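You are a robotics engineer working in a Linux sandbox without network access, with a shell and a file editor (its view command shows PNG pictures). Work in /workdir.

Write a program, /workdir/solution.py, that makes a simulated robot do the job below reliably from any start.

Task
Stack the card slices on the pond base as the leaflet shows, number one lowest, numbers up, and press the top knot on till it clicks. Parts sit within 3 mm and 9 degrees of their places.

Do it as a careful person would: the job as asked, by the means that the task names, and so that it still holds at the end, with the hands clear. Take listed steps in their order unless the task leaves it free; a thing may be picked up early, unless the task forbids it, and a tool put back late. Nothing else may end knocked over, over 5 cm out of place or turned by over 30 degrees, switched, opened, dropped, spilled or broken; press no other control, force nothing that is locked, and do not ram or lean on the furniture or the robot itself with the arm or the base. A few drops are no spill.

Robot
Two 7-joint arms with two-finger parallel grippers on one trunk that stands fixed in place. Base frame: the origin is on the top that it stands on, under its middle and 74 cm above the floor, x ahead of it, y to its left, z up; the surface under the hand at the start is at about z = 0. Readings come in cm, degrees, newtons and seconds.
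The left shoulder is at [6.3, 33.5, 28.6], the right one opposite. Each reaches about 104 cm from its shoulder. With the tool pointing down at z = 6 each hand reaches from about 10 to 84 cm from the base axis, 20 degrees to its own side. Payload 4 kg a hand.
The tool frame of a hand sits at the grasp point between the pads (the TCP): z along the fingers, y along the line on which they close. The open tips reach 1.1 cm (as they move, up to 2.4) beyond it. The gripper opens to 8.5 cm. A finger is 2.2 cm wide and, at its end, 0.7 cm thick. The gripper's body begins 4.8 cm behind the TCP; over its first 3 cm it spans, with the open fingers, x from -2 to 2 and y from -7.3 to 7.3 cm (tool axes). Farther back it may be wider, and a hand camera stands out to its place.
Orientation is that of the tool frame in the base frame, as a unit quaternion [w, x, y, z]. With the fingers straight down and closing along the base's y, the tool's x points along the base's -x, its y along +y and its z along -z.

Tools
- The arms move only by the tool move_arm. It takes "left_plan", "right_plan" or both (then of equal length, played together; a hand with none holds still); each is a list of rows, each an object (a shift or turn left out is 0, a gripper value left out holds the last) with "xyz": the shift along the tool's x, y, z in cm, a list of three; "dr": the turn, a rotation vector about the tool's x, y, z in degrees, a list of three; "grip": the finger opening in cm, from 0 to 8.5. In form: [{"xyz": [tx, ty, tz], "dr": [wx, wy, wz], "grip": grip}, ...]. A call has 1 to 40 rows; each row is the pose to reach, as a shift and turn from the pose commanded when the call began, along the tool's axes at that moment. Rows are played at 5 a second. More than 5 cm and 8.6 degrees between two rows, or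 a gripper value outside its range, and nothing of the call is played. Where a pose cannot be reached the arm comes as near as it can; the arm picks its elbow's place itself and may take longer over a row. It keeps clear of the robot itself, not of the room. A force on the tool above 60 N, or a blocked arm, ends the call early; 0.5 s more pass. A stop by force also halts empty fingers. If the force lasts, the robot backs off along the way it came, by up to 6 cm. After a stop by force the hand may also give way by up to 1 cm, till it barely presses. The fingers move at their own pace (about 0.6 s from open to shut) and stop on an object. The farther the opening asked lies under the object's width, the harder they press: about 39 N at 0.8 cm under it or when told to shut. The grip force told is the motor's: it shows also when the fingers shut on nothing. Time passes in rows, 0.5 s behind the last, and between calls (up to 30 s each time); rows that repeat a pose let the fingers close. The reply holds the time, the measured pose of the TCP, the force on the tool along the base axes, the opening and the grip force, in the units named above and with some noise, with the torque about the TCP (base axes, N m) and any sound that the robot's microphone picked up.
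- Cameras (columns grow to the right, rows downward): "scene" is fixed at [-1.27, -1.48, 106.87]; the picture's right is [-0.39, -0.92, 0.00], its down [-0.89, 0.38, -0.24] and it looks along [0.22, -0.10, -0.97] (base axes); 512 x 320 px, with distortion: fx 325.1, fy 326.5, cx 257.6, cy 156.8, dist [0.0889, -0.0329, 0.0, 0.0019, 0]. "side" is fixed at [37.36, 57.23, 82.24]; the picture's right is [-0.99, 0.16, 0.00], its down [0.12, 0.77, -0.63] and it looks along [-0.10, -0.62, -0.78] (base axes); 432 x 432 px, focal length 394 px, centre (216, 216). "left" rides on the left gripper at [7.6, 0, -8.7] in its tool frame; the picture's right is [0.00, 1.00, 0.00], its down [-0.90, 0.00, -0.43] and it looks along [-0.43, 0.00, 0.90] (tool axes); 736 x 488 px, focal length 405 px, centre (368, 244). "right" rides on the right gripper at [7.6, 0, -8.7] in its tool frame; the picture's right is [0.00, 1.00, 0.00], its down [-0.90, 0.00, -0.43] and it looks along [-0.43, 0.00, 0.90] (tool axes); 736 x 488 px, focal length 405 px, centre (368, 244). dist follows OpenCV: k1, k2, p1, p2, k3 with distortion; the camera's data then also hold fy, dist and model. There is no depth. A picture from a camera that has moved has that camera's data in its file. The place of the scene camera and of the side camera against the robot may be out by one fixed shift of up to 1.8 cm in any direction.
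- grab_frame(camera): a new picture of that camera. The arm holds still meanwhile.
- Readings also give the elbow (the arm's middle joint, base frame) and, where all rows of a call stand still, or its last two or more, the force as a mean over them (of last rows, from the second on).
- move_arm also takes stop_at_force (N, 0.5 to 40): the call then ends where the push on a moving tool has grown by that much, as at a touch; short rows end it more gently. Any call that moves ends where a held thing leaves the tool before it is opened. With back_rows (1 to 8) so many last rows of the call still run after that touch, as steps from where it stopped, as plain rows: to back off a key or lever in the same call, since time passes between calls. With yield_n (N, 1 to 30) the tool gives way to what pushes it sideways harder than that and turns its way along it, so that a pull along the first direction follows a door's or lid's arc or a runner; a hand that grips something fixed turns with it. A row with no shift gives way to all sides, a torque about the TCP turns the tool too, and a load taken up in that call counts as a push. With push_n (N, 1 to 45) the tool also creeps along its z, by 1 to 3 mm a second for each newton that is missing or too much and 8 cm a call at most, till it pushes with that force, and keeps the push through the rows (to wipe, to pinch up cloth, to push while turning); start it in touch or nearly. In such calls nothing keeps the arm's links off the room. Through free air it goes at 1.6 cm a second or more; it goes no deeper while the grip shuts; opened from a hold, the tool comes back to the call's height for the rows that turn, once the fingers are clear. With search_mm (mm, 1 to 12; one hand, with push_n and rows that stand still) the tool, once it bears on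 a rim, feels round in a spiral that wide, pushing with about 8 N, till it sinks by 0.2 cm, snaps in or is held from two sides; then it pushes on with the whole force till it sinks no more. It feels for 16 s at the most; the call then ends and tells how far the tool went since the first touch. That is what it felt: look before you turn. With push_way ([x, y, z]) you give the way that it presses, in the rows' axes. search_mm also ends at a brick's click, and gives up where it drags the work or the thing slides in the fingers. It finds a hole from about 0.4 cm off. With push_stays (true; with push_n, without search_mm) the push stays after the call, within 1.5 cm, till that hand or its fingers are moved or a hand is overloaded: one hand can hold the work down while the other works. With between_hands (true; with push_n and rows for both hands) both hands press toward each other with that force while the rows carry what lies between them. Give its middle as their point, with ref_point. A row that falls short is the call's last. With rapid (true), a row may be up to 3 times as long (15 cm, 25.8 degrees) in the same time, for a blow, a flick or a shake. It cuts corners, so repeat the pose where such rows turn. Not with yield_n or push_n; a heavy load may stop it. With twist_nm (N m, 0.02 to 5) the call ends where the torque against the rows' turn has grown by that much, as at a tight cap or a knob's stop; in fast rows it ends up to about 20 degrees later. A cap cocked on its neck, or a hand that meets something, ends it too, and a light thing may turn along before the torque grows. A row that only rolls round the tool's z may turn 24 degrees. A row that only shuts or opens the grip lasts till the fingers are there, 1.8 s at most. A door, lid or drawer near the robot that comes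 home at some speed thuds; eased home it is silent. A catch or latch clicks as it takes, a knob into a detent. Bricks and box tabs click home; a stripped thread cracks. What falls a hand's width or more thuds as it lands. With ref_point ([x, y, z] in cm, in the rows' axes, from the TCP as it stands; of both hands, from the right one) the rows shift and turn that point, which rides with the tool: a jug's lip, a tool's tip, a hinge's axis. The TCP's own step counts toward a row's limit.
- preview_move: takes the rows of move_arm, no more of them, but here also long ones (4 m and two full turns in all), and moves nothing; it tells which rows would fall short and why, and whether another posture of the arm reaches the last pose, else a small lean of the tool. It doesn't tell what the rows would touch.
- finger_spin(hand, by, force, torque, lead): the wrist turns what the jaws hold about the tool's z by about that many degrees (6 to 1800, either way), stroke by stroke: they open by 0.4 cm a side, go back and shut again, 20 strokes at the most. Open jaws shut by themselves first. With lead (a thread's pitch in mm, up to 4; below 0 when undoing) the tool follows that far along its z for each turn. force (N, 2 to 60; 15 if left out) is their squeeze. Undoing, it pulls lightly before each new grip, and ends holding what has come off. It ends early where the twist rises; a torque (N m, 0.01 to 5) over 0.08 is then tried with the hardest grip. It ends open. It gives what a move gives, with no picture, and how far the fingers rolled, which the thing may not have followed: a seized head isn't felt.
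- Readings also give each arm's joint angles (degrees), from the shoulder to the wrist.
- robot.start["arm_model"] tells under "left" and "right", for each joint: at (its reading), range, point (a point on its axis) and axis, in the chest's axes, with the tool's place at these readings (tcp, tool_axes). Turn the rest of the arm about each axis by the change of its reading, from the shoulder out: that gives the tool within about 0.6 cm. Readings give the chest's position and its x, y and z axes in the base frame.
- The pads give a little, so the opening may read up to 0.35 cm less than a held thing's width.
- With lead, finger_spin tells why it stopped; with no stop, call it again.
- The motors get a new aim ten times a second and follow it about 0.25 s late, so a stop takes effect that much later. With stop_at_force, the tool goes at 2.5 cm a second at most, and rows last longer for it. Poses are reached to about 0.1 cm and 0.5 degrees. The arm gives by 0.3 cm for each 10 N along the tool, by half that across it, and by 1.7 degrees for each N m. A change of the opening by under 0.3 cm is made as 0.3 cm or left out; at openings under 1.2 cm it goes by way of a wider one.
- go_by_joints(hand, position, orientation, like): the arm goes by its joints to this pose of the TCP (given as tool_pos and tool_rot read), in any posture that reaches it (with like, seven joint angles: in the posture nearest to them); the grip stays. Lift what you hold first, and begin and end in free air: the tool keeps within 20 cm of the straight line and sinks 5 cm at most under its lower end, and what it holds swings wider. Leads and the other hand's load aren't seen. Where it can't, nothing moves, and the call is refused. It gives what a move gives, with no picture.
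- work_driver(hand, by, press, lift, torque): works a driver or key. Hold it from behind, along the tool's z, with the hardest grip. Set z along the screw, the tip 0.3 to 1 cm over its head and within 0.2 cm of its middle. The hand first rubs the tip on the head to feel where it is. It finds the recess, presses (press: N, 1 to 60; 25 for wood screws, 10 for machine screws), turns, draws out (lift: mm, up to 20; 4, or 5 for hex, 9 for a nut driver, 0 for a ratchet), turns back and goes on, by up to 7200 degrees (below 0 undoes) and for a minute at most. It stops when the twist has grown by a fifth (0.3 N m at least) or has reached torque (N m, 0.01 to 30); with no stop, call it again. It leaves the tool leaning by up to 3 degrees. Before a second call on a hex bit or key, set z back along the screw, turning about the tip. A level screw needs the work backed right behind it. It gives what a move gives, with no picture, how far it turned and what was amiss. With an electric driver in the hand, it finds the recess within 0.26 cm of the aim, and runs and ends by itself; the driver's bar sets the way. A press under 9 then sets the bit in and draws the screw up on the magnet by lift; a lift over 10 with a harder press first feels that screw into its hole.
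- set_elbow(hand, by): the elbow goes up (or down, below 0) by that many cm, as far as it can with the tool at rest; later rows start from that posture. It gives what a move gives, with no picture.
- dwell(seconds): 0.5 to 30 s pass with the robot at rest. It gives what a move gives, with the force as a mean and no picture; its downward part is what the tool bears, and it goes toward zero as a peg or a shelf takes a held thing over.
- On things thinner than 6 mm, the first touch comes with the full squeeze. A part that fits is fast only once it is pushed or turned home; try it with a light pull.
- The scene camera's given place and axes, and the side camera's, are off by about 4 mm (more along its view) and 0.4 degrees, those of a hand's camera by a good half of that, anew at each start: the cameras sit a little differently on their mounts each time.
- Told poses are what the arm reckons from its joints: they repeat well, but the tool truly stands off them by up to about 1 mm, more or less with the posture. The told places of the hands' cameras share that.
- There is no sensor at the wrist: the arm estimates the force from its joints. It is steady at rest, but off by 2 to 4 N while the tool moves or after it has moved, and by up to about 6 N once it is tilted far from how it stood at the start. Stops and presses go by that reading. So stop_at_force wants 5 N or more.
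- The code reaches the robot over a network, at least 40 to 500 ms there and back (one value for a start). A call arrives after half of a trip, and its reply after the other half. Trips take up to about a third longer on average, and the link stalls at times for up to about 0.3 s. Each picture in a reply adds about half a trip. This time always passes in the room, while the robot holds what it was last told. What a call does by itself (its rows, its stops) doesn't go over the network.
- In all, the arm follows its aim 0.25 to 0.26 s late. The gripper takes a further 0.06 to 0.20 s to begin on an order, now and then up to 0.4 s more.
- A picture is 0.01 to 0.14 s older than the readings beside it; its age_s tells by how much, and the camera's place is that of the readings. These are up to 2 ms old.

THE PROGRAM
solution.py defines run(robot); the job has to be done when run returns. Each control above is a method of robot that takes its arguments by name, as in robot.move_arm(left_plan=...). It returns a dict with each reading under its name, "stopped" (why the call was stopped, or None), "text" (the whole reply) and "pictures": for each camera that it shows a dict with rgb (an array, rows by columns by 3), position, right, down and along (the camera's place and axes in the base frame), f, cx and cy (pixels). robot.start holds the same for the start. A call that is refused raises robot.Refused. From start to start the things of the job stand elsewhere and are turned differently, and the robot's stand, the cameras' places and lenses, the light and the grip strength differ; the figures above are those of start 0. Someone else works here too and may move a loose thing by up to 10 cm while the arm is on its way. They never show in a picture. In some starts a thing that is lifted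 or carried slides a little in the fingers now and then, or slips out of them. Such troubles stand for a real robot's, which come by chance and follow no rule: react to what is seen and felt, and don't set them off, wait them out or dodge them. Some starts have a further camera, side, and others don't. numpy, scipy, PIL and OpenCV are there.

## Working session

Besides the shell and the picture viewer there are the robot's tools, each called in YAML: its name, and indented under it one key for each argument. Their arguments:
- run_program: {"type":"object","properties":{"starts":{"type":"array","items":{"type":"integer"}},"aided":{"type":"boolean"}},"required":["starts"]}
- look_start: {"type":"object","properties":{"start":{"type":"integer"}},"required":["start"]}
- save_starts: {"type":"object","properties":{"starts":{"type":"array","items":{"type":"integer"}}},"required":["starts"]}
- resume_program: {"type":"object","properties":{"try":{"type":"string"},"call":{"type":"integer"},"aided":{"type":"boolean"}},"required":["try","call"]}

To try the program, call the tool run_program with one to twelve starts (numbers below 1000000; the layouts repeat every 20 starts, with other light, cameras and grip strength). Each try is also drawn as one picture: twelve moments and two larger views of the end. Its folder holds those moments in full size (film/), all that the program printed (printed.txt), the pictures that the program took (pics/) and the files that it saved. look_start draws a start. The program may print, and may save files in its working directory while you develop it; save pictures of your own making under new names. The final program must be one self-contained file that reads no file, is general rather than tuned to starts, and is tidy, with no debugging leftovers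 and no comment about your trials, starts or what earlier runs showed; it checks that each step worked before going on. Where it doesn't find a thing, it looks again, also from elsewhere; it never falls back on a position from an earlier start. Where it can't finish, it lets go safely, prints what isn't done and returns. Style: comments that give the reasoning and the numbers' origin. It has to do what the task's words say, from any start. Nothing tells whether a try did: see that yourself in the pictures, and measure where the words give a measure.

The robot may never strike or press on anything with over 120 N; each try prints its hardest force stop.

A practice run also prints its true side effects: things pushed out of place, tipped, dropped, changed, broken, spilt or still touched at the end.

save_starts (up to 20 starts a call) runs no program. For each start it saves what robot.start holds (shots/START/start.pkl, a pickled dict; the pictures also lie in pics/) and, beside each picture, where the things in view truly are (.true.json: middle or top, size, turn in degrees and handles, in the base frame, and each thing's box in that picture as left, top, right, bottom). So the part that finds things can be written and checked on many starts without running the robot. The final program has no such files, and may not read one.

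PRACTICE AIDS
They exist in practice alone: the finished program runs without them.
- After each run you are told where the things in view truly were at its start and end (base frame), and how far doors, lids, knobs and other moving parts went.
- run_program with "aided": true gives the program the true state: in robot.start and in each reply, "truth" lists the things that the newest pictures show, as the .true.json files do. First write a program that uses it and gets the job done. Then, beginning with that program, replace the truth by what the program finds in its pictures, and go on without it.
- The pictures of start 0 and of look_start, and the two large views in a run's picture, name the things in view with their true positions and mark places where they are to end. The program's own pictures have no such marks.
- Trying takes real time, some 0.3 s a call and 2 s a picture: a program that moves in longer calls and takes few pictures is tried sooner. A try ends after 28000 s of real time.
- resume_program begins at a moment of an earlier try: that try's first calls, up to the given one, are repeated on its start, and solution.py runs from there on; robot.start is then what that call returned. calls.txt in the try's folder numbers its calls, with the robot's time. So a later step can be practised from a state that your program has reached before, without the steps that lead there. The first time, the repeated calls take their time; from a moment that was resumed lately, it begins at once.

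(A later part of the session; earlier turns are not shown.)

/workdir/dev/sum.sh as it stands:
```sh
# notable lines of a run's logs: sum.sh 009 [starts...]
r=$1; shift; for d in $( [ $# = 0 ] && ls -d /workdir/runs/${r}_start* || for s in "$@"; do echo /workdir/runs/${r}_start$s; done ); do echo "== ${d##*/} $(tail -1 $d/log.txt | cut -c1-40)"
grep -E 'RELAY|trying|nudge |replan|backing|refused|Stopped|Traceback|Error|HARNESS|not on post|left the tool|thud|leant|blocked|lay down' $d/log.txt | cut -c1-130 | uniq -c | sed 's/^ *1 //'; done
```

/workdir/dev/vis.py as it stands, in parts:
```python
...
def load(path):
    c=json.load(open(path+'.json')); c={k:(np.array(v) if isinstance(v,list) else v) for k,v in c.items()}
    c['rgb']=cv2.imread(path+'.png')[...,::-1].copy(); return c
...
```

run_program:
  starts: [20,34,36,37,38,39,43,45,46,47]
  aided: true

```text
start 20: the program ran to its end; ended at 828 s after 543 calls; force stops 0; side effects: none; picture: runs/013_start20/film.png
truly, at the start (base frame, cm): body slice middle [17.4, 10.0, 1.4], turned -90.0 degrees; body slice middle [36.9, -22.5, 1.4], turned -90.0 degrees; body slice middle [17.4, -22.5, 1.4], turned -90.0 degrees; body slice middle [38.3, 4.5, 1.4], turned -161.0 degrees; body slice middle [27.4, -22.5, 1.4], turned -90.0 degrees; body slice middle [27.4, 10.0, 1.4], turned -90.0 degrees; neck slice middle [25.4, -43.9, 0.5], turned 28.0 degrees; head slice middle [18.1, 32.5, 0.5], turned 57.0 degrees; beak slice middle [38.5, 32.3, 0.5], turned -65.0 degrees; eye slice middle [20.4, -34.5, 1.4], turned 130.0 degrees; head slice middle [36.4, 20.0, 1.4], turned -29.0 degrees; head slice middle [29.8, -33.1, 1.4], turned 100.0 degrees; top knot middle [45.3, 13.1, 0.9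], turned 59.0 degrees; duck model leaflet middle [56.9, -6.0, 13.3], turned -90.0 degrees; duck model board middle [27.4, -6.0, 0.5], turned -90.0 degrees; pond base middle [22.9, -6.0, 8.6], turned -90.0 degrees
truly, at the end (base frame, cm): body slice middle [22.9, -5.5, 3.6], turned -90.0 degrees; body slice middle [22.9, -5.5, 4.6], turned -90.0 degrees; body slice middle [22.9, -5.7, 5.6], turned -90.0 degrees; body slice middle [22.9, -6.2, 6.6], turned -90.0 degrees; body slice middle [22.9, -6.7, 7.6], turned -90.0 degrees; body slice middle [23.0, -7.2, 8.6], turned -90.0 degrees; neck slice middle [22.9, -3.1, 9.6], turned -90.0 degrees; head slice middle [22.9, -3.1, 10.6], turned -90.0 degrees; beak slice middle [22.9, -2.3, 11.5], turned -90.0 degrees; eye slice middle [22.9, -3.1, 12.5], turned -90.0 degrees; head slice middle [22.9, -3.1, 13.5], turned -90.0 degrees; head slice middle [22.9, -3.1, 14.5], turned -90.0 degrees; top knot middle [22.9, -3.2, 16.4], turned 80.0 degrees

start 34: the program ran to its end; ended at 618 s after 475 calls; force stops 0; side effects: none; picture: runs/013_start34/film.png
truly, at the start (base frame, cm): body slice middle [27.4, 20.0, 1.4], turned -90.0 degrees; body slice middle [46.9, -12.5, 1.4], turned -90.0 degrees; body slice middle [27.4, -12.5, 1.4], turned -90.0 degrees; body slice middle [50.5, 14.2, 1.4], turned 107.0 degrees; body slice middle [37.4, -12.5, 1.4], turned -90.0 degrees; body slice middle [37.4, 20.0, 1.4], turned -90.0 degrees; neck slice middle [44.0, -27.5, 1.4], turned -135.0 degrees; head slice middle [27.4, 32.0, 1.4], turned -90.0 degrees; beak slice middle [53.1, 34.9, 1.4], turned -156.0 degrees; eye slice middle [29.6, -22.9, 1.4], turned -96.0 degrees; head slice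 middle [37.4, 32.0, 1.4], turned -90.0 degrees; head slice middle [36.6, -27.8, 1.4], turned -150.0 degrees; top knot middle [52.4, -12.2, 1.8], turned 80.0 degrees; pond base middle [32.9, 4.0, 8.6], turned -90.0 degrees; duck model leaflet middle [66.9, 4.0, 13.3], turned -90.0 degrees; duck model board middle [37.4, 4.0, 0.5], turned -90.0 degrees
truly, at the end (base frame, cm): body slice middle [33.0, 4.5, 3.6], turned -90.0 degrees; body slice middle [33.0, 4.4, 4.6], turned -90.0 degrees; body slice middle [32.9, 4.2, 5.6], turned -90.0 degrees; body slice middle [33.0, 3.7, 6.6], turned -90.0 degrees; body slice middle [33.0, 3.2, 7.6], turned -89.0 degrees; body slice middle [33.0, 2.8, 8.6], turned -89.0 degrees; neck slice middle [32.9, 6.8, 9.6], turned -89.0 degrees; head slice middle [32.9, 6.8, 10.6], turned -89.0 degrees; beak slice middle [32.9, 7.6, 11.5], turned -90.0 degrees; eye slice middle [33.0, 6.8, 12.5], turned -90.0 degrees; head slice middle [32.9, 6.8, 13.5], turned -90.0 degrees; head slice middle [32.9, 6.8, 14.5], turned -90.0 degrees; top knot middle [32.9, 6.8, 16.4], turned 39.0 degrees

start 36: the program ran to its end; ended at 725 s after 465 calls; force stops 0; side effects: none; picture: runs/013_start36/film.png
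truly, at the start (base frame, cm): body slice middle [22.4, 25.0, 1.4], turned -90.0 degrees; body slice middle [41.9, -7.5, 1.4], turned -90.0 degrees; body slice middle [22.4, -7.5, 1.4], turned -90.0 degrees; body slice middle [41.9, 25.0, 1.4], turned -90.0 degrees; body slice middle [32.4, -7.5, 1.4], turned -90.0 degrees; body slice middle [32.4, 25.0, 1.4], turned -90.0 degrees; neck slice middle [35.4, -19.6, 1.4], turned -54.0 degrees; head slice middle [22.4, 37.0, 1.4], turned -90.0 degrees; beak slice middle [49.8, 37.5, 1.0], turned 89.0 degrees; eye slice middle [24.8, -20.9, 1.4], turned 28.0 degrees; head slice middle [41.3, 44.0, 1.0], turned 22.0 degrees; head slice middle [34.5, -27.9, 0.5], turned 10.0 degrees; top knot middle [50.5, 1.9, 0.9], turned -41.0 degrees; duck model leaflet middle [61.7, 9.9, 13.3], turned -91.0 degrees; duck model board middle [32.4, 9.0, 0.5], turned -90.0 degrees; pond base middle [27.9, 9.0, 8.6], turned -90.0 degrees
truly, at the end (base frame, cm): body slice middle [27.9, 9.5, 3.6], turned -90.0 degrees; body slice middle [28.0, 9.4, 4.6], turned -90.0 degrees; body slice middle [27.9, 9.2, 5.6], turned -90.0 degrees; body slice middle [27.9, 8.7, 6.6], turned -90.0 degrees; body slice middle [27.9, 8.3, 7.6], turned -90.0 degrees; body slice middle [27.9, 7.8, 8.6], turned -90.0 degrees; neck slice middle [27.9, 11.9, 9.6], turned -90.0 degrees; head slice middle [27.9, 11.9, 10.6], turned -90.0 degrees; beak slice middle [27.9, 12.7, 11.5], turned -90.0 degrees; eye slice middle [27.9, 11.8, 12.5], turned -90.0 degrees; head slice middle [27.9, 11.8, 13.5], turned -90.0 degrees; head slice middle [27.9, 11.8, 14.5], turned -90.0 degrees; top knot middle [27.9, 11.8, 16.4], turned 10.0 degrees

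start 37: the program ran to its end; ended at 601 s after 398 calls; force stops 0; side effects: none; picture: runs/013_start37/film.png
truly, at the start (base frame, cm): body slice middle [17.4, 25.0, 1.4], turned -90.0 degrees; body slice middle [36.9, -7.5, 1.4], turned -90.0 degrees; body slice middle [17.4, -7.5, 1.4], turned -90.0 degrees; body slice middle [39.2, 22.3, 1.4], turned 17.0 degrees; body slice middle [27.4, -7.5, 1.4], turned -90.0 degrees; body slice middle [27.4, 25.0, 1.4], turned -90.0 degrees; neck slice middle [41.2, -19.8, 1.4], turned 8.0 degrees; head slice middle [15.0, 46.5, 0.5], turned -64.0 degrees; beak slice middle [41.5, 34.6, 1.4], turned -93.0 degrees; eye slice middle [19.5, -22.8, 1.4], turned -66.0 degrees; head slice middle [33.8, 47.9, 0.5], turned 103.0 degrees; head slice middle [28.9, -18.6, 1.4], turned -36.0 degrees; top knot middle [46.2, -4.2, 0.9], turned 25.0 degrees; duck model leaflet middle [56.9, 9.0, 13.3], turned -90.0 degrees; duck model board middle [27.4, 9.0, 0.5], turned -90.0 degrees; pond base middle [22.9, 9.0, 8.6], turned -90.0 degrees
truly, at the end (base frame, cm): body slice middle [23.0, 9.5, 3.6], turned -90.0 degrees; body slice middle [23.0, 9.4, 4.6], turned -90.0 degrees; body slice middle [22.9, 9.2, 5.6], turned -89.0 degrees; body slice middle [23.0, 8.8, 6.6], turned -90.0 degrees; body slice middle [23.0, 8.3, 7.6], turned -89.0 degrees; body slice middle [23.0, 7.8, 8.6], turned -89.0 degrees; neck slice middle [23.0, 11.9, 9.6], turned -89.0 degrees; head slice middle [23.0, 11.8, 10.6], turned -90.0 degrees; beak slice middle [23.0, 12.7, 11.5], turned -92.0 degrees; eye slice middle [23.0, 11.8, 12.5], turned -90.0 degrees; head slice middle [22.9, 11.8, 13.5], turned -88.0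 degrees; head slice middle [23.0, 11.9, 14.5], turned -89.0 degrees; top knot middle [22.9, 11.8, 16.4], turned -8.0 degrees

start 38: the program ran to its end; ended at 712 s after 425 calls; force stops 0; side effects: none; picture: runs/013_start38/film.png
truly, at the start (base frame, cm): body slice middle [22.4, 15.0, 1.4], turned -90.0 degrees; body slice middle [41.9, -17.5, 1.4], turned -90.0 degrees; body slice middle [22.4, -17.5, 1.4], turned -90.0 degrees; body slice middle [39.3, 10.6, 1.4], turned -87.0 degrees; body slice middle [32.4, -17.5, 1.4], turned -90.0 degrees; body slice middle [32.4, 15.0, 1.4], turned -90.0 degrees; neck slice middle [47.4, -39.8, 0.5], turned -23.0 degrees; head slice middle [22.4, 27.0, 1.4], turned -90.0 degrees; beak slice middle [49.0, 31.9, 1.1], turned 60.0 degrees; eye slice middle [27.4, -31.7, 1.4], turned -110.0 degrees; head slice middle [32.4, 27.0, 1.4], turned -90.0 degrees; head slice middle [32.0, -39.8, 0.5], turned 65.0 degrees; top knot middle [49.4, -23.4, 0.9], turned -80.0 degrees; duck model leaflet middle [61.9, -1.0, 13.3], turned -90.0 degrees; duck model board middle [32.4, -1.0, 0.5], turned -90.0 degrees; pond base middle [27.9, -1.0, 8.6], turned -90.0 degrees
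truly, at the end (base frame, cm): body slice middle [27.9, -0.4, 3.6], turned -90.0 degrees; body slice middle [27.9, -0.6, 4.6], turned -90.0 degrees; body slice middle [27.9, -0.8, 5.6], turned -89.0 degrees; body slice middle [28.0, -1.3, 6.6], turned -90.0 degrees; body slice middle [27.9, -1.8, 7.6], turned -90.0 degrees; body slice middle [27.9, -2.2, 8.6], turned -90.0 degrees; neck slice middle [28.0, 1.9, 9.6], turned -90.0 degrees; head slice middle [28.0, 1.8, 10.6], turned -90.0 degrees; beak slice middle [27.9, 2.7, 11.5], turned -90.0 degrees; eye slice middle [28.0, 1.8, 12.5], turned -90.0 degrees; head slice middle [27.9, 1.8, 13.5], turned -90.0 degrees; head slice middle [28.0, 1.8, 14.5], turned -90.0 degrees; top knot middle [70.7, -47.8, 0.9], turned -126.0 degrees

start 39: the program ran to its end; ended at 698 s after 489 calls; force stops 0; side effects: none; picture: runs/013_start39/film.png
truly, at the start (base frame, cm): body slice middle [27.4, 15.0, 1.4], turned -90.0 degrees; body slice middle [46.9, -17.5, 1.4], turned -90.0 degrees; body slice middle [27.4, -17.5, 1.4], turned -90.0 degrees; body slice middle [46.9, 15.0, 1.4], turned -90.0 degrees; body slice middle [37.4, -17.5, 1.4], turned -90.0 degrees; body slice middle [37.4, 15.0, 1.4], turned -90.0 degrees; neck slice middle [40.3, -33.6, 1.4], turned 93.0 degrees; head slice middle [27.2, 36.4, 0.5], turned -84.0 degrees; beak slice middle [49.3, 29.7, 1.4], turned 135.0 degrees; eye slice middle [15.1, -28.2, 0.5], turned -164.0 degrees; head slice middle [37.4, 27.0, 1.4], turned -90.0 degrees; head slice middle [48.3, -34.3, 1.3], turned -16.0 degrees; top knot middle [47.4, 5.6, 1.8], turned 126.0 degrees; pond base middle [32.9, -1.0, 8.6], turned -90.0 degrees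; duck model board middle [37.4, -1.0, 0.5], turned -90.0 degrees; duck model leaflet middle [66.6, -1.7, 13.3], turned -89.0 degrees
truly, at the end (base frame, cm): body slice middle [33.0, -0.5, 3.6], turned -90.0 degrees; body slice middle [33.0, -0.5, 4.6], turned -90.0 degrees; body slice middle [32.9, -0.8, 5.6], turned -90.0 degrees; body slice middle [33.0, -1.2, 6.6], turned -90.0 degrees; body slice middle [33.0, -1.8, 7.6], turned -90.0 degrees; body slice middle [33.0, -2.2, 8.6], turned -89.0 degrees; neck slice middle [32.9, 1.9, 9.6], turned -89.0 degrees; head slice middle [33.0, 1.8, 10.6], turned -90.0 degrees; beak slice middle [32.9, 2.6, 11.5], turned -90.0 degrees; eye slice middle [32.9, 1.8, 12.5], turned -89.0 degrees; head slice middle [32.9, 1.9, 13.5], turned -90.0 degrees; head slice middle [33.0, 1.8, 14.5], turned -90.0 degrees; top knot middle [32.9, 1.8, 16.4], turned 59.0 degrees

start 43: the program ran to its end; ended at 559 s after 402 calls; force stops 0; side effects: none; picture: runs/013_start43/film.png
truly, at the start (base frame, cm): body slice middle [27.4, 25.0, 1.4], turned -90.0 degrees; body slice middle [46.9, -7.5, 1.4], turned -90.0 degrees; body slice middle [27.4, -7.5, 1.4], turned -90.0 degrees; body slice middle [47.2, 21.0, 1.4], turned 14.0 degrees; body slice middle [37.4, -7.5, 1.4], turned -90.0 degrees; body slice middle [37.4, 25.0, 1.4], turned -90.0 degrees; neck slice middle [42.9, -24.8, 1.1], turned 133.0 degrees; head slice middle [27.4, 37.0, 1.4], turned -90.0 degrees; beak slice middle [39.4, 48.1, 0.5], turned -158.0 degrees; eye slice middle [23.0, -22.8, 1.4], turned -122.0 degrees; head slice middle [53.2, 40.9, 1.3], turned 165.0 degrees; head slice middle [36.9, -24.4, 1.2], turned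 99.0 degrees; top knot middle [52.4, -7.9, 1.8], turned -149.0 degrees; duck model leaflet middle [65.8, 10.2, 13.3], turned -92.0 degrees; duck model board middle [37.4, 9.0, 0.5], turned -90.0 degrees; pond base middle [32.9, 9.0, 8.6], turned -90.0 degrees
truly, at the end (base frame, cm): body slice middle [33.0, 9.6, 3.6], turned -90.0 degrees; body slice middle [32.9, 9.4, 4.6], turned -91.0 degrees; body slice middle [32.9, 9.3, 5.6], turned -90.0 degrees; body slice middle [32.9, 8.8, 6.6], turned -90.0 degrees; body slice middle [32.9, 8.3, 7.6], turned -90.0 degrees; body slice middle [32.9, 7.8, 8.6], turned -90.0 degrees; neck slice middle [32.9, 11.9, 9.6], turned -90.0 degrees; head slice middle [32.9, 11.8, 10.6], turned -90.0 degrees; beak slice middle [32.9, 12.6, 11.5], turned -90.0 degrees; eye slice middle [32.9, 11.8, 12.5], turned -89.0 degrees; head slice middle [32.9, 11.8, 13.5], turned -90.0 degrees; head slice middle [32.9, 11.8, 14.5], turned -90.0 degrees; top knot middle [32.9, 11.8, 16.4], turned -72.0 degrees

start 45: the program ran to its end; ended at 462 s after 221 calls; force stops 0; side effects: none; picture: runs/013_start45/film.png
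truly, at the start (base frame, cm): body slice middle [17.4, 30.0, 1.4], turned -90.0 degrees; body slice middle [36.9, -2.5, 1.4], turned -90.0 degrees; body slice middle [17.4, -2.5, 1.4], turned -90.0 degrees; body slice middle [42.5, 14.5, 1.4], turned -91.0 degrees; body slice middle [27.4, -2.5, 1.4], turned -90.0 degrees; body slice middle [27.4, 30.0, 1.4], turned -90.0 degrees; neck slice middle [34.5, -17.8, 1.4], turned 87.0 degrees; head slice middle [19.1, 52.7, 0.5], turned 117.0 degrees; beak slice middle [39.2, 49.3, 0.9], turned -155.0 degrees; eye slice middle [5.1, -16.2, 0.5], turned 38.0 degrees; head slice middle [35.3, 39.3, 1.4], turned 15.0 degrees; head slice middle [26.7, -24.0, 0.5], turned -86.0 degrees; top knot middle [45.2, -3.3, 0.9], turned -35.0 degrees; duck model leaflet middle [56.9, 14.0, 13.3], turned -90.0 degrees; duck model board middle [27.4, 14.0, 0.5], turned -90.0 degrees; pond base middle [22.9, 14.0, 8.6], turned -90.0 degrees
truly, at the end (base frame, cm): body slice middle [36.7, 15.0, 2.9], turned 1.0 degrees; body slice middle [36.9, -2.5, 1.4], turned -90.0 degrees; body slice middle [17.4, -2.5, 1.4], turned -90.0 degrees; body slice middle [42.6, 14.5, 1.4], turned -91.0 degrees; body slice middle [27.4, -2.5, 1.4], turned -90.0 degrees; body slice middle [27.4, 30.0, 1.4], turned -90.0 degrees; neck slice middle [34.5, -17.8, 1.4], turned 87.0 degrees; head slice middle [19.1, 52.7, 0.5], turned 117.0 degrees; beak slice middle [39.2, 49.3, 0.9], turned -155.0 degrees; eye slice middle [5.1, -16.2, 0.5], turned 38.0 degrees; head slice middle [35.3, 39.3, 1.4], turned 15.0 degrees; head slice middle [26.7, -24.0, 0.5], turned -86.0 degrees; top knot middle [45.2, -3.3, 0.9], turned -35.0 degrees; duck model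 leaflet middle [56.9, 14.0, 13.3], turned -90.0 degrees

start 46: the program ran to its end; ended at 391 s after 286 calls; force stops 0; side effects: none; picture: runs/013_start46/film.png
truly, at the start (base frame, cm): body slice middle [17.4, 25.0, 1.4], turned -90.0 degrees; body slice middle [36.9, -7.5, 1.4], turned -90.0 degrees; body slice middle [17.4, -7.5, 1.4], turned -90.0 degrees; body slice middle [39.9, 18.9, 1.4], turned 51.0 degrees; body slice middle [27.4, -7.5, 1.4], turned -90.0 degrees; body slice middle [27.4, 25.0, 1.4], turned -90.0 degrees; neck slice middle [34.3, -21.8, 1.4], turned -2.0 degrees; head slice middle [17.4, 37.0, 1.4], turned -90.0 degrees; beak slice middle [36.9, 36.5, 1.4], turned -90.0 degrees; eye slice middle [10.7, -19.9, 1.1], turned -110.0 degrees; head slice middle [43.8, 46.3, 0.5], turned 48.0 degrees; head slice middle [39.6, -19.0, 1.4], turned 17.0 degrees; top knot middle [42.5, -6.1, 1.8], turned -40.0 degrees; duck model leaflet middle [56.9, 9.0, 13.3], turned -90.0 degrees; duck model board middle [27.4, 9.0, 0.5], turned -90.0 degrees; pond base middle [22.9, 9.0, 8.6], turned -90.0 degrees
truly, at the end (base frame, cm): body slice middle [22.9, 9.5, 3.6], turned -90.0 degrees; body slice middle [22.9, 9.4, 4.6], turned -90.0 degrees; body slice middle [22.9, 9.3, 5.6], turned -90.0 degrees; body slice middle [22.9, 8.8, 6.6], turned -90.0 degrees; body slice middle [22.9, 8.2, 7.6], turned -90.0 degrees; body slice middle [22.9, 7.8, 14.1], turned -90.0 degrees; neck slice middle [34.3, -21.8, 1.4], turned -2.0 degrees; head slice middle [17.4, 37.0, 1.4], turned -90.0 degrees; beak slice middle [36.9, 36.5, 1.4], turned -90.0 degrees; eye slice middle [10.7, -19.9, 1.1], turned -110.0 degrees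; head slice middle [43.8, 46.3, 0.5], turned 48.0 degrees; head slice middle [39.6, -19.0, 1.4], turned 17.0 degrees; top knot middle [42.2, -6.4, 1.8], turned -133.0 degrees

start 47: the program ran to its end; ended at 646 s after 478 calls; force stops 0; side effects: none; picture: runs/013_start47/film.png
truly, at the start (base frame, cm): body slice middle [22.4, 30.0, 1.4], turned -90.0 degrees; body slice middle [41.9, -2.5, 1.4], turned -90.0 degrees; body slice middle [22.4, -2.5, 1.4], turned -90.0 degrees; body slice middle [41.9, 30.0, 1.4], turned -90.0 degrees; body slice middle [32.4, -2.5, 1.4], turned -90.0 degrees; body slice middle [32.4, 30.0, 1.4], turned -90.0 degrees; neck slice middle [42.3, -23.8, 0.5], turned -138.0 degrees; head slice middle [22.4, 42.0, 1.4], turned -90.0 degrees; beak slice middle [38.2, 43.1, 1.4], turned 103.0 degrees; eye slice middle [16.4, -17.5, 1.2], turned -27.0 degrees; head slice middle [27.9, 50.8, 0.5], turned 103.0 degrees; head slice middle [43.5, -14.5, 1.4], turned 33.0 degrees; top knot middle [49.5, 23.2, 0.9], turned -4.0 degrees; duck model leaflet middle [61.9, 14.0, 13.3], turned -90.0 degrees; pond base middle [27.9, 14.0, 8.6], turned -90.0 degrees; duck model board middle [32.4, 14.0, 0.5], turned -90.0 degrees
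truly, at the end (base frame, cm): body slice middle [28.0, 14.6, 3.6], turned -90.0 degrees; body slice middle [28.0, 14.4, 4.6], turned -90.0 degrees; body slice middle [27.9, 14.2, 5.6], turned -90.0 degrees; body slice middle [28.0, 13.7, 6.6], turned -90.0 degrees; body slice middle [28.0, 13.3, 7.6], turned -90.0 degrees; body slice middle [28.0, 12.8, 8.6], turned -90.0 degrees; neck slice middle [28.0, 16.9, 9.6], turned -90.0 degrees; head slice middle [28.0, 16.9, 10.6], turned -90.0 degrees; beak slice middle [27.9, 17.7, 11.5], turned -89.0 degrees; eye slice middle [28.0, 16.9, 12.5], turned -91.0 degrees; head slice middle [27.9, 16.8, 13.5], turned -91.0 degrees; head slice middle [27.9, 16.8, 14.5], turned -90.0 degrees; top knot middle [27.9, 16.8, 16.4], turned 45.0 degrees; duck model leaflet middle [61.9, 14.0, 13.3], turned -90.0 degrees
```

```bash
cd /workdir && bash dev/sum.sh 013 38 45 46 | cut -c1-120
```

```text
== 013_start38 END calls 425 t 712.0 cpu 57.48620438
  [34] HARNESS drops 1
slice 1: it slipped out of the fingers; trying again
  [87] HARNESS drops 3
slice 3: it slipped out of the fingers; trying again
  [139] HARNESS drops 5
slice 5: it slipped out of the fingers; trying again
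  [234] HARNESS drops 9
slice 9: it slipped out of the fingers; trying again
  [325] HARNESS drops 12
slice 12: it slipped out of the fingers; trying again
  refused by preview right 3.3200000000000003
[357 t=572] PLAN 13 left RELAY at [ 48.39 -23.57   0.92] cost 3.5 lean 30/30
  replan 0.76 moved 0.99 30.5
[361 t=586] PLAN 13 right RELAY at [ 48.47 -23.63   1.5 ] cost 3.8 lean 15/35
  replan 0.90 moved 1.33 34.8
  [381] HARNESS drops 13
    [381 move_arm] heard: thud
the top knot: it slipped out of the fingers; trying again
  [398] not on post
Stopped, since the top knot was not found. Not put on: the top knot.
== 013_start45 END calls 221 t 461.6 cpu 151.665438431
  [32] HARNESS drops 1
slice 1: it slipped out of the fingers; trying again
  [41] not on post
  [103] not on post
  [149] not on post
  [195] not on post
Stopped, since slice 1 was not found. Not put on: slice 1, slice 2, slice 3, slice 4, slice 5, slice 6, slice 7, slice 8
== 013_start46 END calls 286 t 391.2 cpu 65.729317476
    [54 move_arm] heard: thud | stopped in row 6 (right hand): the held thing left the tool; the commanded 
slice 2: it slipped out of the fingers; trying again
  [119] HARNESS drops 4
slice 4: it slipped out of the fingers; trying again
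  [162] HARNESS drops 5
    [162 move_arm] heard: thud
slice 5: it slipped out of the fingers; trying again
  backing off 0.06309405205606275
  [226] HARNESS drops 6
slice 6: it slipped out of the fingers; trying again
  [249] not on post
Stopped, since slice 6 was not found. Not put on: slice 6, slice 7, slice 8, slice 9, slice 10, slice 11, slice 12, the 
```

```bash
cd /workdir && sed -n 15,60p runs/013_start45/log.txt | cut -c1-160; cat tmp/sh.py
```

```text
[16 t=27] PLAN 1 right  at [17.23 32.35  0.95] cost 1.8 lean 29/30
  [22] base q 0.88 [0.94 0.93] moved [-0.   -0.13 -0.07] yaw -89.9 err [-0.03 -0.04  0.  ]
  [24] refit merit 1.00 [17.39 32.09  0.98] tilt 1.4 err [-0.   -0.21  0.1 ] yaw -0.0 tilt 1.4/0.0
  [26] refit merit 0.90 [17.44 32.15  0.98] tilt 0.9 err [ 0.04 -0.16  0.05] yaw 0.0 tilt 0.9/0.0
  [28] refit merit 1.00 [17.45 32.19  1.  ] tilt 0.2 err [ 0.05 -0.11  0.1 ] yaw 0.0 tilt 0.2/0.0
  grip 1 width 4.00 opening 3.97 43.6 [0.6 0.2 1.4]
  [31] held q 0.99 seen [0.89] shift [ 0.   -0.05  0.02] turn [-0.97  0.18 -0.76] open 3.97 err [ 0.05 -0.11  0.11] yaw 0.2 tilt 0.8/0.0
  [32] HARNESS drops 1
slice 1: it slipped out of the fingers; trying again
  [41] not on post
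[79 t=153] PLAN 1 left  at [27.03 34.44  3.76] cost 1.8 lean 53/30
  [85] base q 0.97 [0.68 0.57] moved [-0.04  0.16  0.04] yaw -89.8 err [-0.07  0.12  0.04]
  [87] refit merit 0.06 [27.74 34.31  4.56] tilt 143.4 err [-9.39 17.11  0.94] yaw -94.5 tilt 143.4/90.0
  [103] not on post
[131 t=264] PLAN 1 left  at [27.06 34.47  3.8 ] cost 1.8 lean 54/30
  [133] refit merit 0.12 [27.62 34.22  4.9 ] tilt 140.9 err [-9.51 17.09  1.09] yaw -94.4 tilt 140.9/90.0
  [149] not on post
[176 t=364] PLAN 1 left  at [34.74 14.11  1.82] cost 1.8 lean 21/30
  [178] refit merit 0.13 [34.71 13.98  1.75] tilt 45.0 err [-0.46 -1.4   0.6 ] yaw -23.2 tilt 45.0/90.0
  [195] not on post
Stopped, since slice 1 was not found. Not put on: slice 1, slice 2, slice 3, slice 4, slice 5, slice 6, slice 7, slice 8, slice 9, slice 10, slice 11, slice 12,
TRUE 1:2.9/1/90 2:1.4/-90/0 3:1.4/-90/0 4:1.4/-91/0 5:1.4/-90/0 6:1.4/-90/0 7:1.4/87/0 8:0.5/117/0 9:0.9/-155/12 10:0.5/38/0 11:1.4/15/0 12:0.5/-86/0 13:0.9/-35
END calls 221 t 461.6 cpu 151.665438431
exec(open('/workdir/dev/load.py').read())
# sh.py RUN out cols calls... : montage of pictures by call number
sh=shots_of(sys.argv[1]); ims=[]
for c in sys.argv[4:]:
    im=sh[int(c)][1]['rgb'][...,::-1].copy(); cv2.putText(im,c,(5,20),0,.7,(255,0,255),2); ims.append(cv2.resize(im,None,fx=.7,fy=.7,interpolation=cv2.INTER_AREA))
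cols=int(sys.argv[3])
while len(ims)%cols: ims.append(0*ims[0])
cv2.imwrite(sys.argv[2],np.vstack([np.hstack(ims[i:i+cols]) for i in range(0,len(ims),cols)]))
```

```bash
cd /workdir && python3 - <<'E'
import pickle
st,log=pickle.load(open('runs/013_start45/log.pkl','rb'))
for n,name,kw,rep in log:
    if 30<n<90 and name=='grab_frame':
        t=[t for t in rep.get('truth',[]) if t['size'][:2]==[7.4,4.0]]
        print(n,kw,rep['pictures'][kw['camera']]['position'],t and (t[0]['centre'],t[0]['yaw'],t[0].get('tilt')))
E
tail -32 runs/013_start46/log.txt | cut -c1-170; tail -42 runs/013_start38/log.txt | cut -c1-170
```

```text
31 {'camera': 'right'} [17.34 31.49 20.21] ([17.4, 30.0, 6.6], -90.0, 0)
35 {'camera': 'right'} [23.01 16.05 33.08] ([36.7, 15.0, 2.9], 1.0, 90)
38 {'camera': 'right'} [28.76 23.6  33.96] ([36.7, 15.0, 2.9], 1.0, 90)
41 {'camera': 'right'} [16.75 23.56 33.99] ([36.7, 15.0, 2.9], 1.0, 90)
44 {'camera': 'left'} [20.75 12.61 43.65] ([36.7, 15.0, 2.9], 1.0, 90)
47 {'camera': 'right'} [20.82  9.5  43.65] ([36.7, 15.0, 2.9], 1.0, 90)
50 {'camera': 'left'} [32.98  5.66 43.6 ] ([36.7, 15.0, 2.9], 1.0, 90)
52 {'camera': 'left'} [20.85 -9.51 43.56] ([36.7, 15.0, 2.9], 1.0, 90)
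54 {'camera': 'left'} [46.78 19.97 43.67] ([36.7, 15.0, 2.9], 1.0, 90)
56 {'camera': 'left'} [46.91 -4.13 43.65] ([36.7, 15.0, 2.9], 1.0, 90)
59 {'camera': 'right'} [46.81  4.1  43.67] ([36.7, 15.0, 2.9], 1.0, 90)
61 {'camera': 'right'} [32.98 -5.66 43.68] ([36.7, 15.0, 2.9], 1.0, 90)
64 {'camera': 'left'} [32.94 35.67 43.6 ] ([36.7, 15.0, 2.9], 1.0, 90)
67 {'camera': 'right'} [ 20.89 -12.57  43.7 ] ([36.7, 15.0, 2.9], 1.0, 90)
70 {'camera': 'left'} [37.98 37.2  43.67] ([36.7, 15.0, 2.9], 1.0, 90)
73 {'camera': 'right'} [ 46.77 -19.93  43.72] ([36.7, 15.0, 2.9], 1.0, 90)
75 {'camera': 'right'} [ 32.99 -35.74  43.76] ([36.7, 15.0, 2.9], 1.0, 90)
77 {'camera': 'right'} [ 38.11 -37.15  43.67] ([36.7, 15.0, 2.9], 1.0, 90)
82 {'camera': 'left'} [28.89  1.95 28.26] ([36.7, 15.0, 2.9], 1.0, 90)
85 {'camera': 'left'} [16.93  1.92 28.23] ([36.7, 15.0, 2.9], 1.0, 90)
87 {'camera': 'left'} [37.13 11.9  14.19] ([36.7, 15.0, 2.9], 1.0, 90)
89 {'camera': 'left'} [37.11 11.89 14.25] ([36.7, 15.0, 2.9], 1.0, 90)
  grip 5 width 4.80 opening 4.80 32.9 [ 0.3 -0.7 -0.3]
  [182] held q 0.99 seen [0.88] shift [-0.01  0.01  0.01] turn [-0.39 -0.02 -0.07] open 4.80 err [ 0.04 -0.2   0.19] yaw 0.5 tilt 0.0/0.0
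  [184] held q 0.96 seen [0.88] shift [-0.01 -0.    0.01] turn [ 0.43 -0.04  0.08] open 4.80 err [ 0.06 -0.19  0.17] yaw 0.3 tilt 0.0/1.0
  base check 0.95 [0.45] [-0.    0.    0.01]
  [185] above off [ 0.01 -0.01  0.01] 0.32 force [ 0.8 -1.2 -0.2] q [ 50.  22. -20. 104.   4.  46.  20.]
  thread left 0.04 [-0.7 -0.5 -1. ] off [-0.02 -0.02  0.02]
  [189] on post [ 0.04 -0.01  0.04] 0.3 true [22.9, 8.2, 7.6]
[191 t=248] PLAN 6 left  at [27.07 29.12  0.94] cost 1.2 lean 19/20
  [197] base q 0.88 [0.69 0.6 ] moved [-0.06  0.4  -0.07] yaw -90.1 err [-0.03  0.18  0.06]
  [199] refit merit 0.99 [27.3  29.09  1.12] tilt 1.0 err [-0.09  0.05  0.25] yaw 0.0 tilt 1.0/0.0
  [201] refit merit 0.91 [27.32 29.17  0.99] tilt 0.1 err [0.13 0.02 0.09] yaw 0.1 tilt 0.1/0.0
  [203] refit merit 0.13 [27.3  29.1   0.92] tilt 1.2 err [ 9.23 -2.93  0.11] yaw 1.3 tilt 1.2/0.0
  backing off 0.06309405205606275
[208 t=267] PLAN 6 right  at [18.11 32.28  0.98] cost 1.2 lean 20/20
  [214] base q 0.90 [0.86 0.85] moved [ 0.05 -0.44  0.1 ] yaw -89.9 err [ 0.01 -0.25  0.15]
  [216] refit merit 1.00 [18.18 31.86  0.99] tilt 0.8 err [ 0.02 -0.18  0.13] yaw 0.1 tilt 0.8/0.0
  [218] refit merit 0.99 [18.18 31.85  1.02] tilt 0.5 err [ 0.02 -0.2   0.15] yaw 0.1 tilt 0.5/0.0
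  [220] refit merit 1.00 [18.21 31.89  1.03] tilt 0.5 err [ 0.05 -0.16  0.16] yaw 0.2 tilt 0.5/0.0
  grip 6 width 3.60 opening 3.60 32.8 [-0.1 -1.  -1.3]
  [223] held q 0.98 seen [0.82] shift [-0.03 -0.02  0.01] turn [-0.56  0.05 -0.11] open 3.60 err [ 0.   -0.16  0.18] yaw 0.0 tilt 0.8/0.0
  [225] held q 0.93 seen [0.83] shift [ 0.01 -0.   -0.01] turn [0.13 0.34 0.08] open 3.60 err [ 0.07 -0.21  0.16] yaw -0.0 tilt 0.0/1.0
  base check 1.00 [0.32] [ 0.01  0.04 -0.01]
  [226] HARNESS drops 6
slice 6: it slipped out of the fingers; trying again
  [235] on post [-0.06  0.05  6.  ] 8.0 true [22.9, 7.8, 14.1]
[237 t=298] PLAN 6 left  at [22.96 11.61 14.25] cost 0.6 lean 17/10
  [239] refit merit 0.87 [22.91 11.94 14.33] tilt 8.6 err [-0.01  0.05  0.21] yaw 0.3 tilt 8.6/9.0
  [241] refit merit 0.01 [22.91 12.01 14.26] tilt 8.8 err [-0.    0.13  0.1 ] yaw 0.4 tilt 8.8/9.0
  [249] not on post
Stopped, since slice 6 was not found. Not put on: slice 6, slice 7, slice 8, slice 9, slice 10, slice 11, slice 12, the top knot.
TRUE 1:3.6/-90/0 2:4.6/-90/0 3:5.6/-90/0 4:6.6/-90/0 5:7.6/-90/0 6:14.1/-90/9 7:1.4/-2/0 8:1.4/-90/0 9:1.4/-90/0 10:1.1/-110/15 11:0.5/48/0 12:1.4/17/0 13:1.8/-133/88
END calls 286 t 391.2 cpu 65.729317476
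  [316] base q 0.96 [1. 1.] moved [0.05 0.21 0.14] yaw -89.9 err [0.11 0.17 0.16]
  [319] refit merit 0.99 [ 31.97 -39.69   0.09] tilt 0.9 err [-0.02  0.11  0.09] yaw 0.9 tilt 0.9/0.0
  [321] refit merit 0.97 [ 32.06 -39.7    0.25] tilt 0.4 err [0.05 0.1  0.25] yaw 0.5 tilt 0.4/0.0
  [323] refit merit 0.98 [ 32.01 -39.69   0.22] tilt 0.3 err [0.01 0.11 0.22] yaw 0.4 tilt 0.3/0.0
  grip 12 width 3.30 opening 3.28 27.9 [-1.1 -1.6  1.2]
  [325] HARNESS drops 12
slice 12: it slipped out of the fingers; trying again
[329 t=518] PLAN 12 right  at [ 31.99 -39.63   0.04] cost 0.6 lean 11/10
  [336] base q 0.98 [1. 1.] moved [-0.03 -0.01  0.06] yaw -89.8 err [0.08 0.16 0.22]
  [339] refit merit 1.00 [ 31.99 -39.58   0.11] tilt 0.9 err [-0.01  0.12  0.11] yaw 0.4 tilt 0.9/0.0
  [341] refit merit 0.97 [ 32.06 -39.63   0.28] tilt 0.4 err [0.06 0.07 0.28] yaw -0.1 tilt 0.4/0.0
  [343] refit merit 0.98 [ 32.08 -39.61   0.22] tilt 0.3 err [0.07 0.09 0.22] yaw -0.3 tilt 0.3/0.0
  grip 12 width 3.30 opening 3.28 28.0 [-0.3 -1.1  0.7]
  [346] held q 0.97 seen [0.84] shift [-0.02  0.01  0.01] turn [ 0.3  -0.14  0.35] open 3.28 err [0.03 0.21 0.25] yaw 0.4 tilt 0.5/0.0
  [349] held q 0.87 seen [0.84] shift [ 0.01  0.   -0.02] turn [-0.01  0.1   0.06] open 3.28 err [0.05 0.13 0.26] yaw -0.1 tilt 0.0/0.0
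  base check 0.98 [0.88] [ 0.01 -0.   -0.01]
  [350] above off [-0.01  0.02 -0.04] 0.15 force [ 1.1 -0.2  1.7] q [ 59.  20.  -8. 106.  15.  54.  90.]
  thread left 0.03 [-0.7  0.3  3. ] off [-0.03 -0.01  0.  ]
  [354] on post [ 0.    0.01 -0.02] 0.6 true [28.0, 1.8, 14.5]
    [355 preview] row 33: joint 6, 7 at its end (1 is at the shoulder); short by 0.9 cm 
  refused by preview right 3.3200000000000003
[357 t=572] PLAN 13 left RELAY at [ 48.39 -23.57   0.92] cost 3.5 lean 30/30
  [359] refit merit 0.76 [ 48.47 -23.63   1.45] tilt 121.9 err [-0.02 -0.   -0.03] yaw -89.0 tilt 121.9/88.0
  replan 0.76 moved 0.99 30.5
[361 t=586] PLAN 13 right RELAY at [ 48.47 -23.63   1.5 ] cost 3.8 lean 15/35
  [363] refit merit 0.90 [ 48.28 -23.5    0.85] tilt 87.1 err [-0.06  0.17  0.01] yaw 96.7 tilt 87.1/88.0
  replan 0.90 moved 1.33 34.8
[364 t=590] PLAN 13 right  at [ 48.28 -23.5    0.88] cost 3.1 lean 3/90
    [365 preview] row 14: the arm would meet the robot's body; short by 1.7 cm and 4.0 d
  [371] base q 0.88 [1.   0.53] moved [-0.04  0.03 -0.15] yaw -90.2 err [0.04 0.19 0.07]
  [373] refit merit 0.90 [ 48.25 -23.52   0.94] tilt 85.2 err [-0.09  0.15  0.13] yaw 100.5 tilt 85.2/88.0
  [375] refit merit 0.93 [ 48.26 -23.51   0.97] tilt 84.8 err [-0.08  0.16  0.17] yaw 105.1 tilt 84.8/88.0
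  [377] refit merit 0.83 [ 48.28 -23.5    0.97] tilt 84.9 err [-0.05  0.15  0.17] yaw 103.4 tilt 84.9/88.0
  grip 13 width 1.76 opening 1.76 27.8 [0.6 0.4 1.6]
  [380] held q 0.99 seen [0.56] shift [ 0.03 -0.01 -0.04] turn [-0.19 -0.52 -0.36] open 1.76 err [0.03 0.19 0.17] yaw 101.9 tilt 85.4/88.0
  [381] HARNESS drops 13
    [381 move_arm] heard: thud
the top knot: it slipped out of the fingers; trying again
  [398] not on post
Stopped, since the top knot was not found. Not put on: the top knot.
TRUE 1:3.6/-90/0 2:4.6/-90/0 3:5.6/-89/0 4:6.6/-90/0 5:7.6/-90/0 6:8.6/-90/0 7:9.6/-90/0 8:10.6/-90/0 9:11.5/-90/0 10:12.5/-90/0 11:13.5/-90/0 12:14.5/-90/0 13:0.9/-126/8
END calls 425 t 712.0 cpu 57.48620438
```

```bash
cd /workdir && python3 - <<'E'
import pickle
st,log=pickle.load(open('runs/013_start46/log.pkl','rb'))
print([(n,kw['camera']) for n,name,kw,rep in log if n>226 and name=='grab_frame'])
E
python3 tmp/sh.py 013_start46 tmp/m.png 2 235 239 241 243 246 249; python3 tmp/sh.py 013_start45 tmp/m2.png 2 35 44 50 87
```

```text
[(229, 'right'), (232, 'right'), (235, 'right'), (239, 'left'), (241, 'left'), (243, 'left'), (246, 'left'), (249, 'left'), (252, 'right'), (255, 'left'), (257, 'left'), (259, 'left'), (261, 'left'), (264, 'right'), (266, 'right'), (268, 'right'), (271, 'left'), (273, 'left'), (276, 'right'), (279, 'left'), (282, 'right'), (284, 'right')]
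```

View /workdir/tmp/m.png

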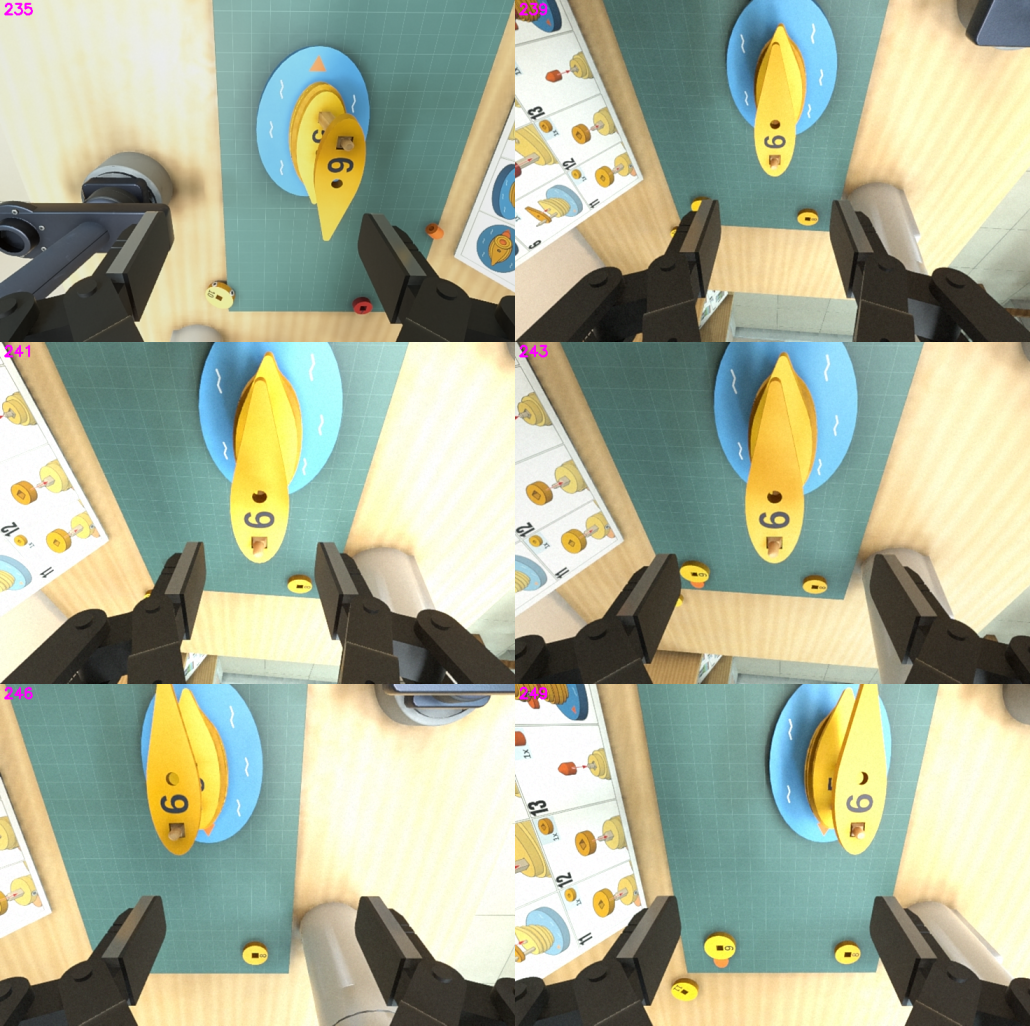

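View /workdir/tmp/m2.png

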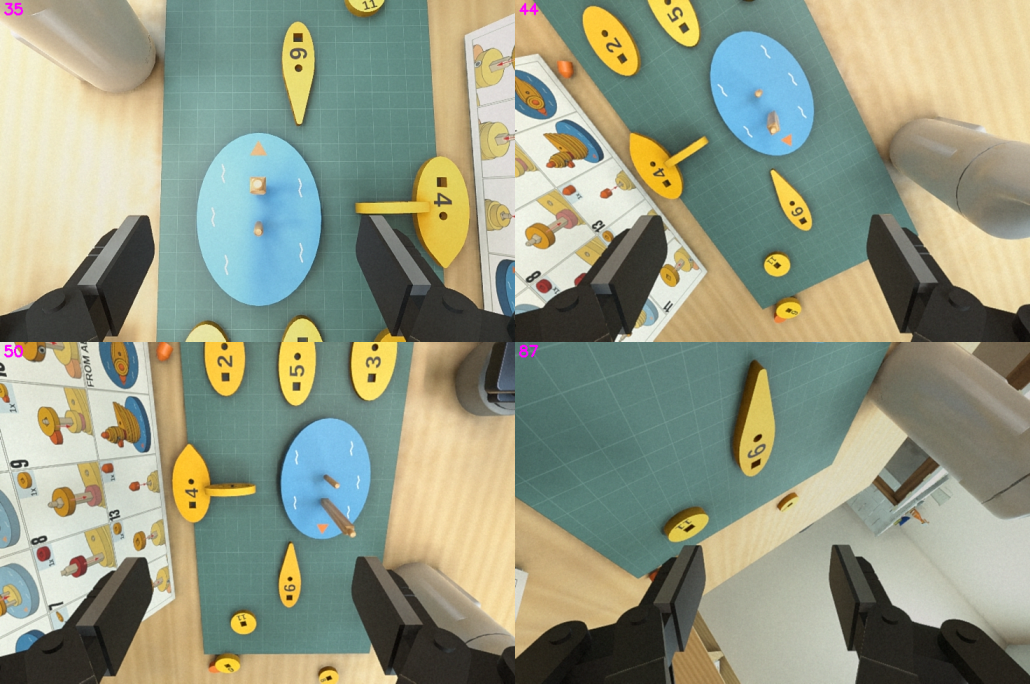

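```bash
cd /workdir && cat tmp/drops.py; for r in 007 008 009 010 013; do for d in runs/${r}_start*; do echo -n "${d##*/}:$(grep -c 'left the tool' $d/log.txt)/$(grep -c HARNESS $d/log.txt) "; done; echo; done; du -sh runs; df -h /workdir | tail -1
```

```text
exec(open('/workdir/dev/load.py').read())
import re,os
# where dropped parts came to rest, in the base's frame
for d in sorted(glob.glob('runs/0[01][07-9]_start*')):
    if not os.path.exists(d+'/log.pkl'): continue
    st,log=pickle.load(open(d+'/log.pkl','rb'))
    if len(log[0])==3: continue
    txt=open(d+'/log.txt').read() if os.path.exists(d+'/log.txt') else ''
    tr=truth_of(st.get('truth',[])); pend=None
    ev=[(int(m.group(1)),int(m.group(2))) for m in re.finditer(r'\[(\d+)\] HARNESS drops (\d+)',txt)]
    for c,k in ev:
        last=None
        for n,name,kw,rep in log:
            t=truth_of(rep.get('truth',[])); tr.update(t)
            if n>c and name=='grab_frame' and k in t: last=t[k]; break
        if last:
            B=true_pose('P',tr['P']); p=apply(inv(B),last['centre'])
            print(d[5:],k,'local',p.round(1),'tilt',last.get('tilt',0),'world',last['centre'])
007_start1:1/0 007_start11:1/0 007_start12:0/0 007_start2:1/0 007_start3:1/0 007_start9:1/0 
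008_start0:0/0 008_start10:0/0 008_start15:0/0 008_start16:0/0 008_start17:0/0 008_start18:0/0 008_start4:0/0 008_start5:0/0 008_start7:0/0 008_start9:0/0 
009_start0:0/0 009_start10:0/0 009_start13:1/0 009_start16:1/0 009_start19:0/0 009_start5:0/0 009_start6:1/0 009_start7:0/0 009_start8:0/0 009_start9:0/0 
010_start10:1/7 010_start21:0/6 010_start22:0/3 010_start24:0/7 010_start28:0/6 010_start31:1/6 010_start32:0/5 010_start9:0/2 
013_start20:0/9 013_start34:0/5 013_start36:0/5 013_start37:0/3 013_start38:0/6 013_start39:0/7 013_start43:2/2 013_start45:0/1 013_start46:1/3 013_start47:1/8 
12G	runs
/dev/vda        252G   13G   69G  16% /
```

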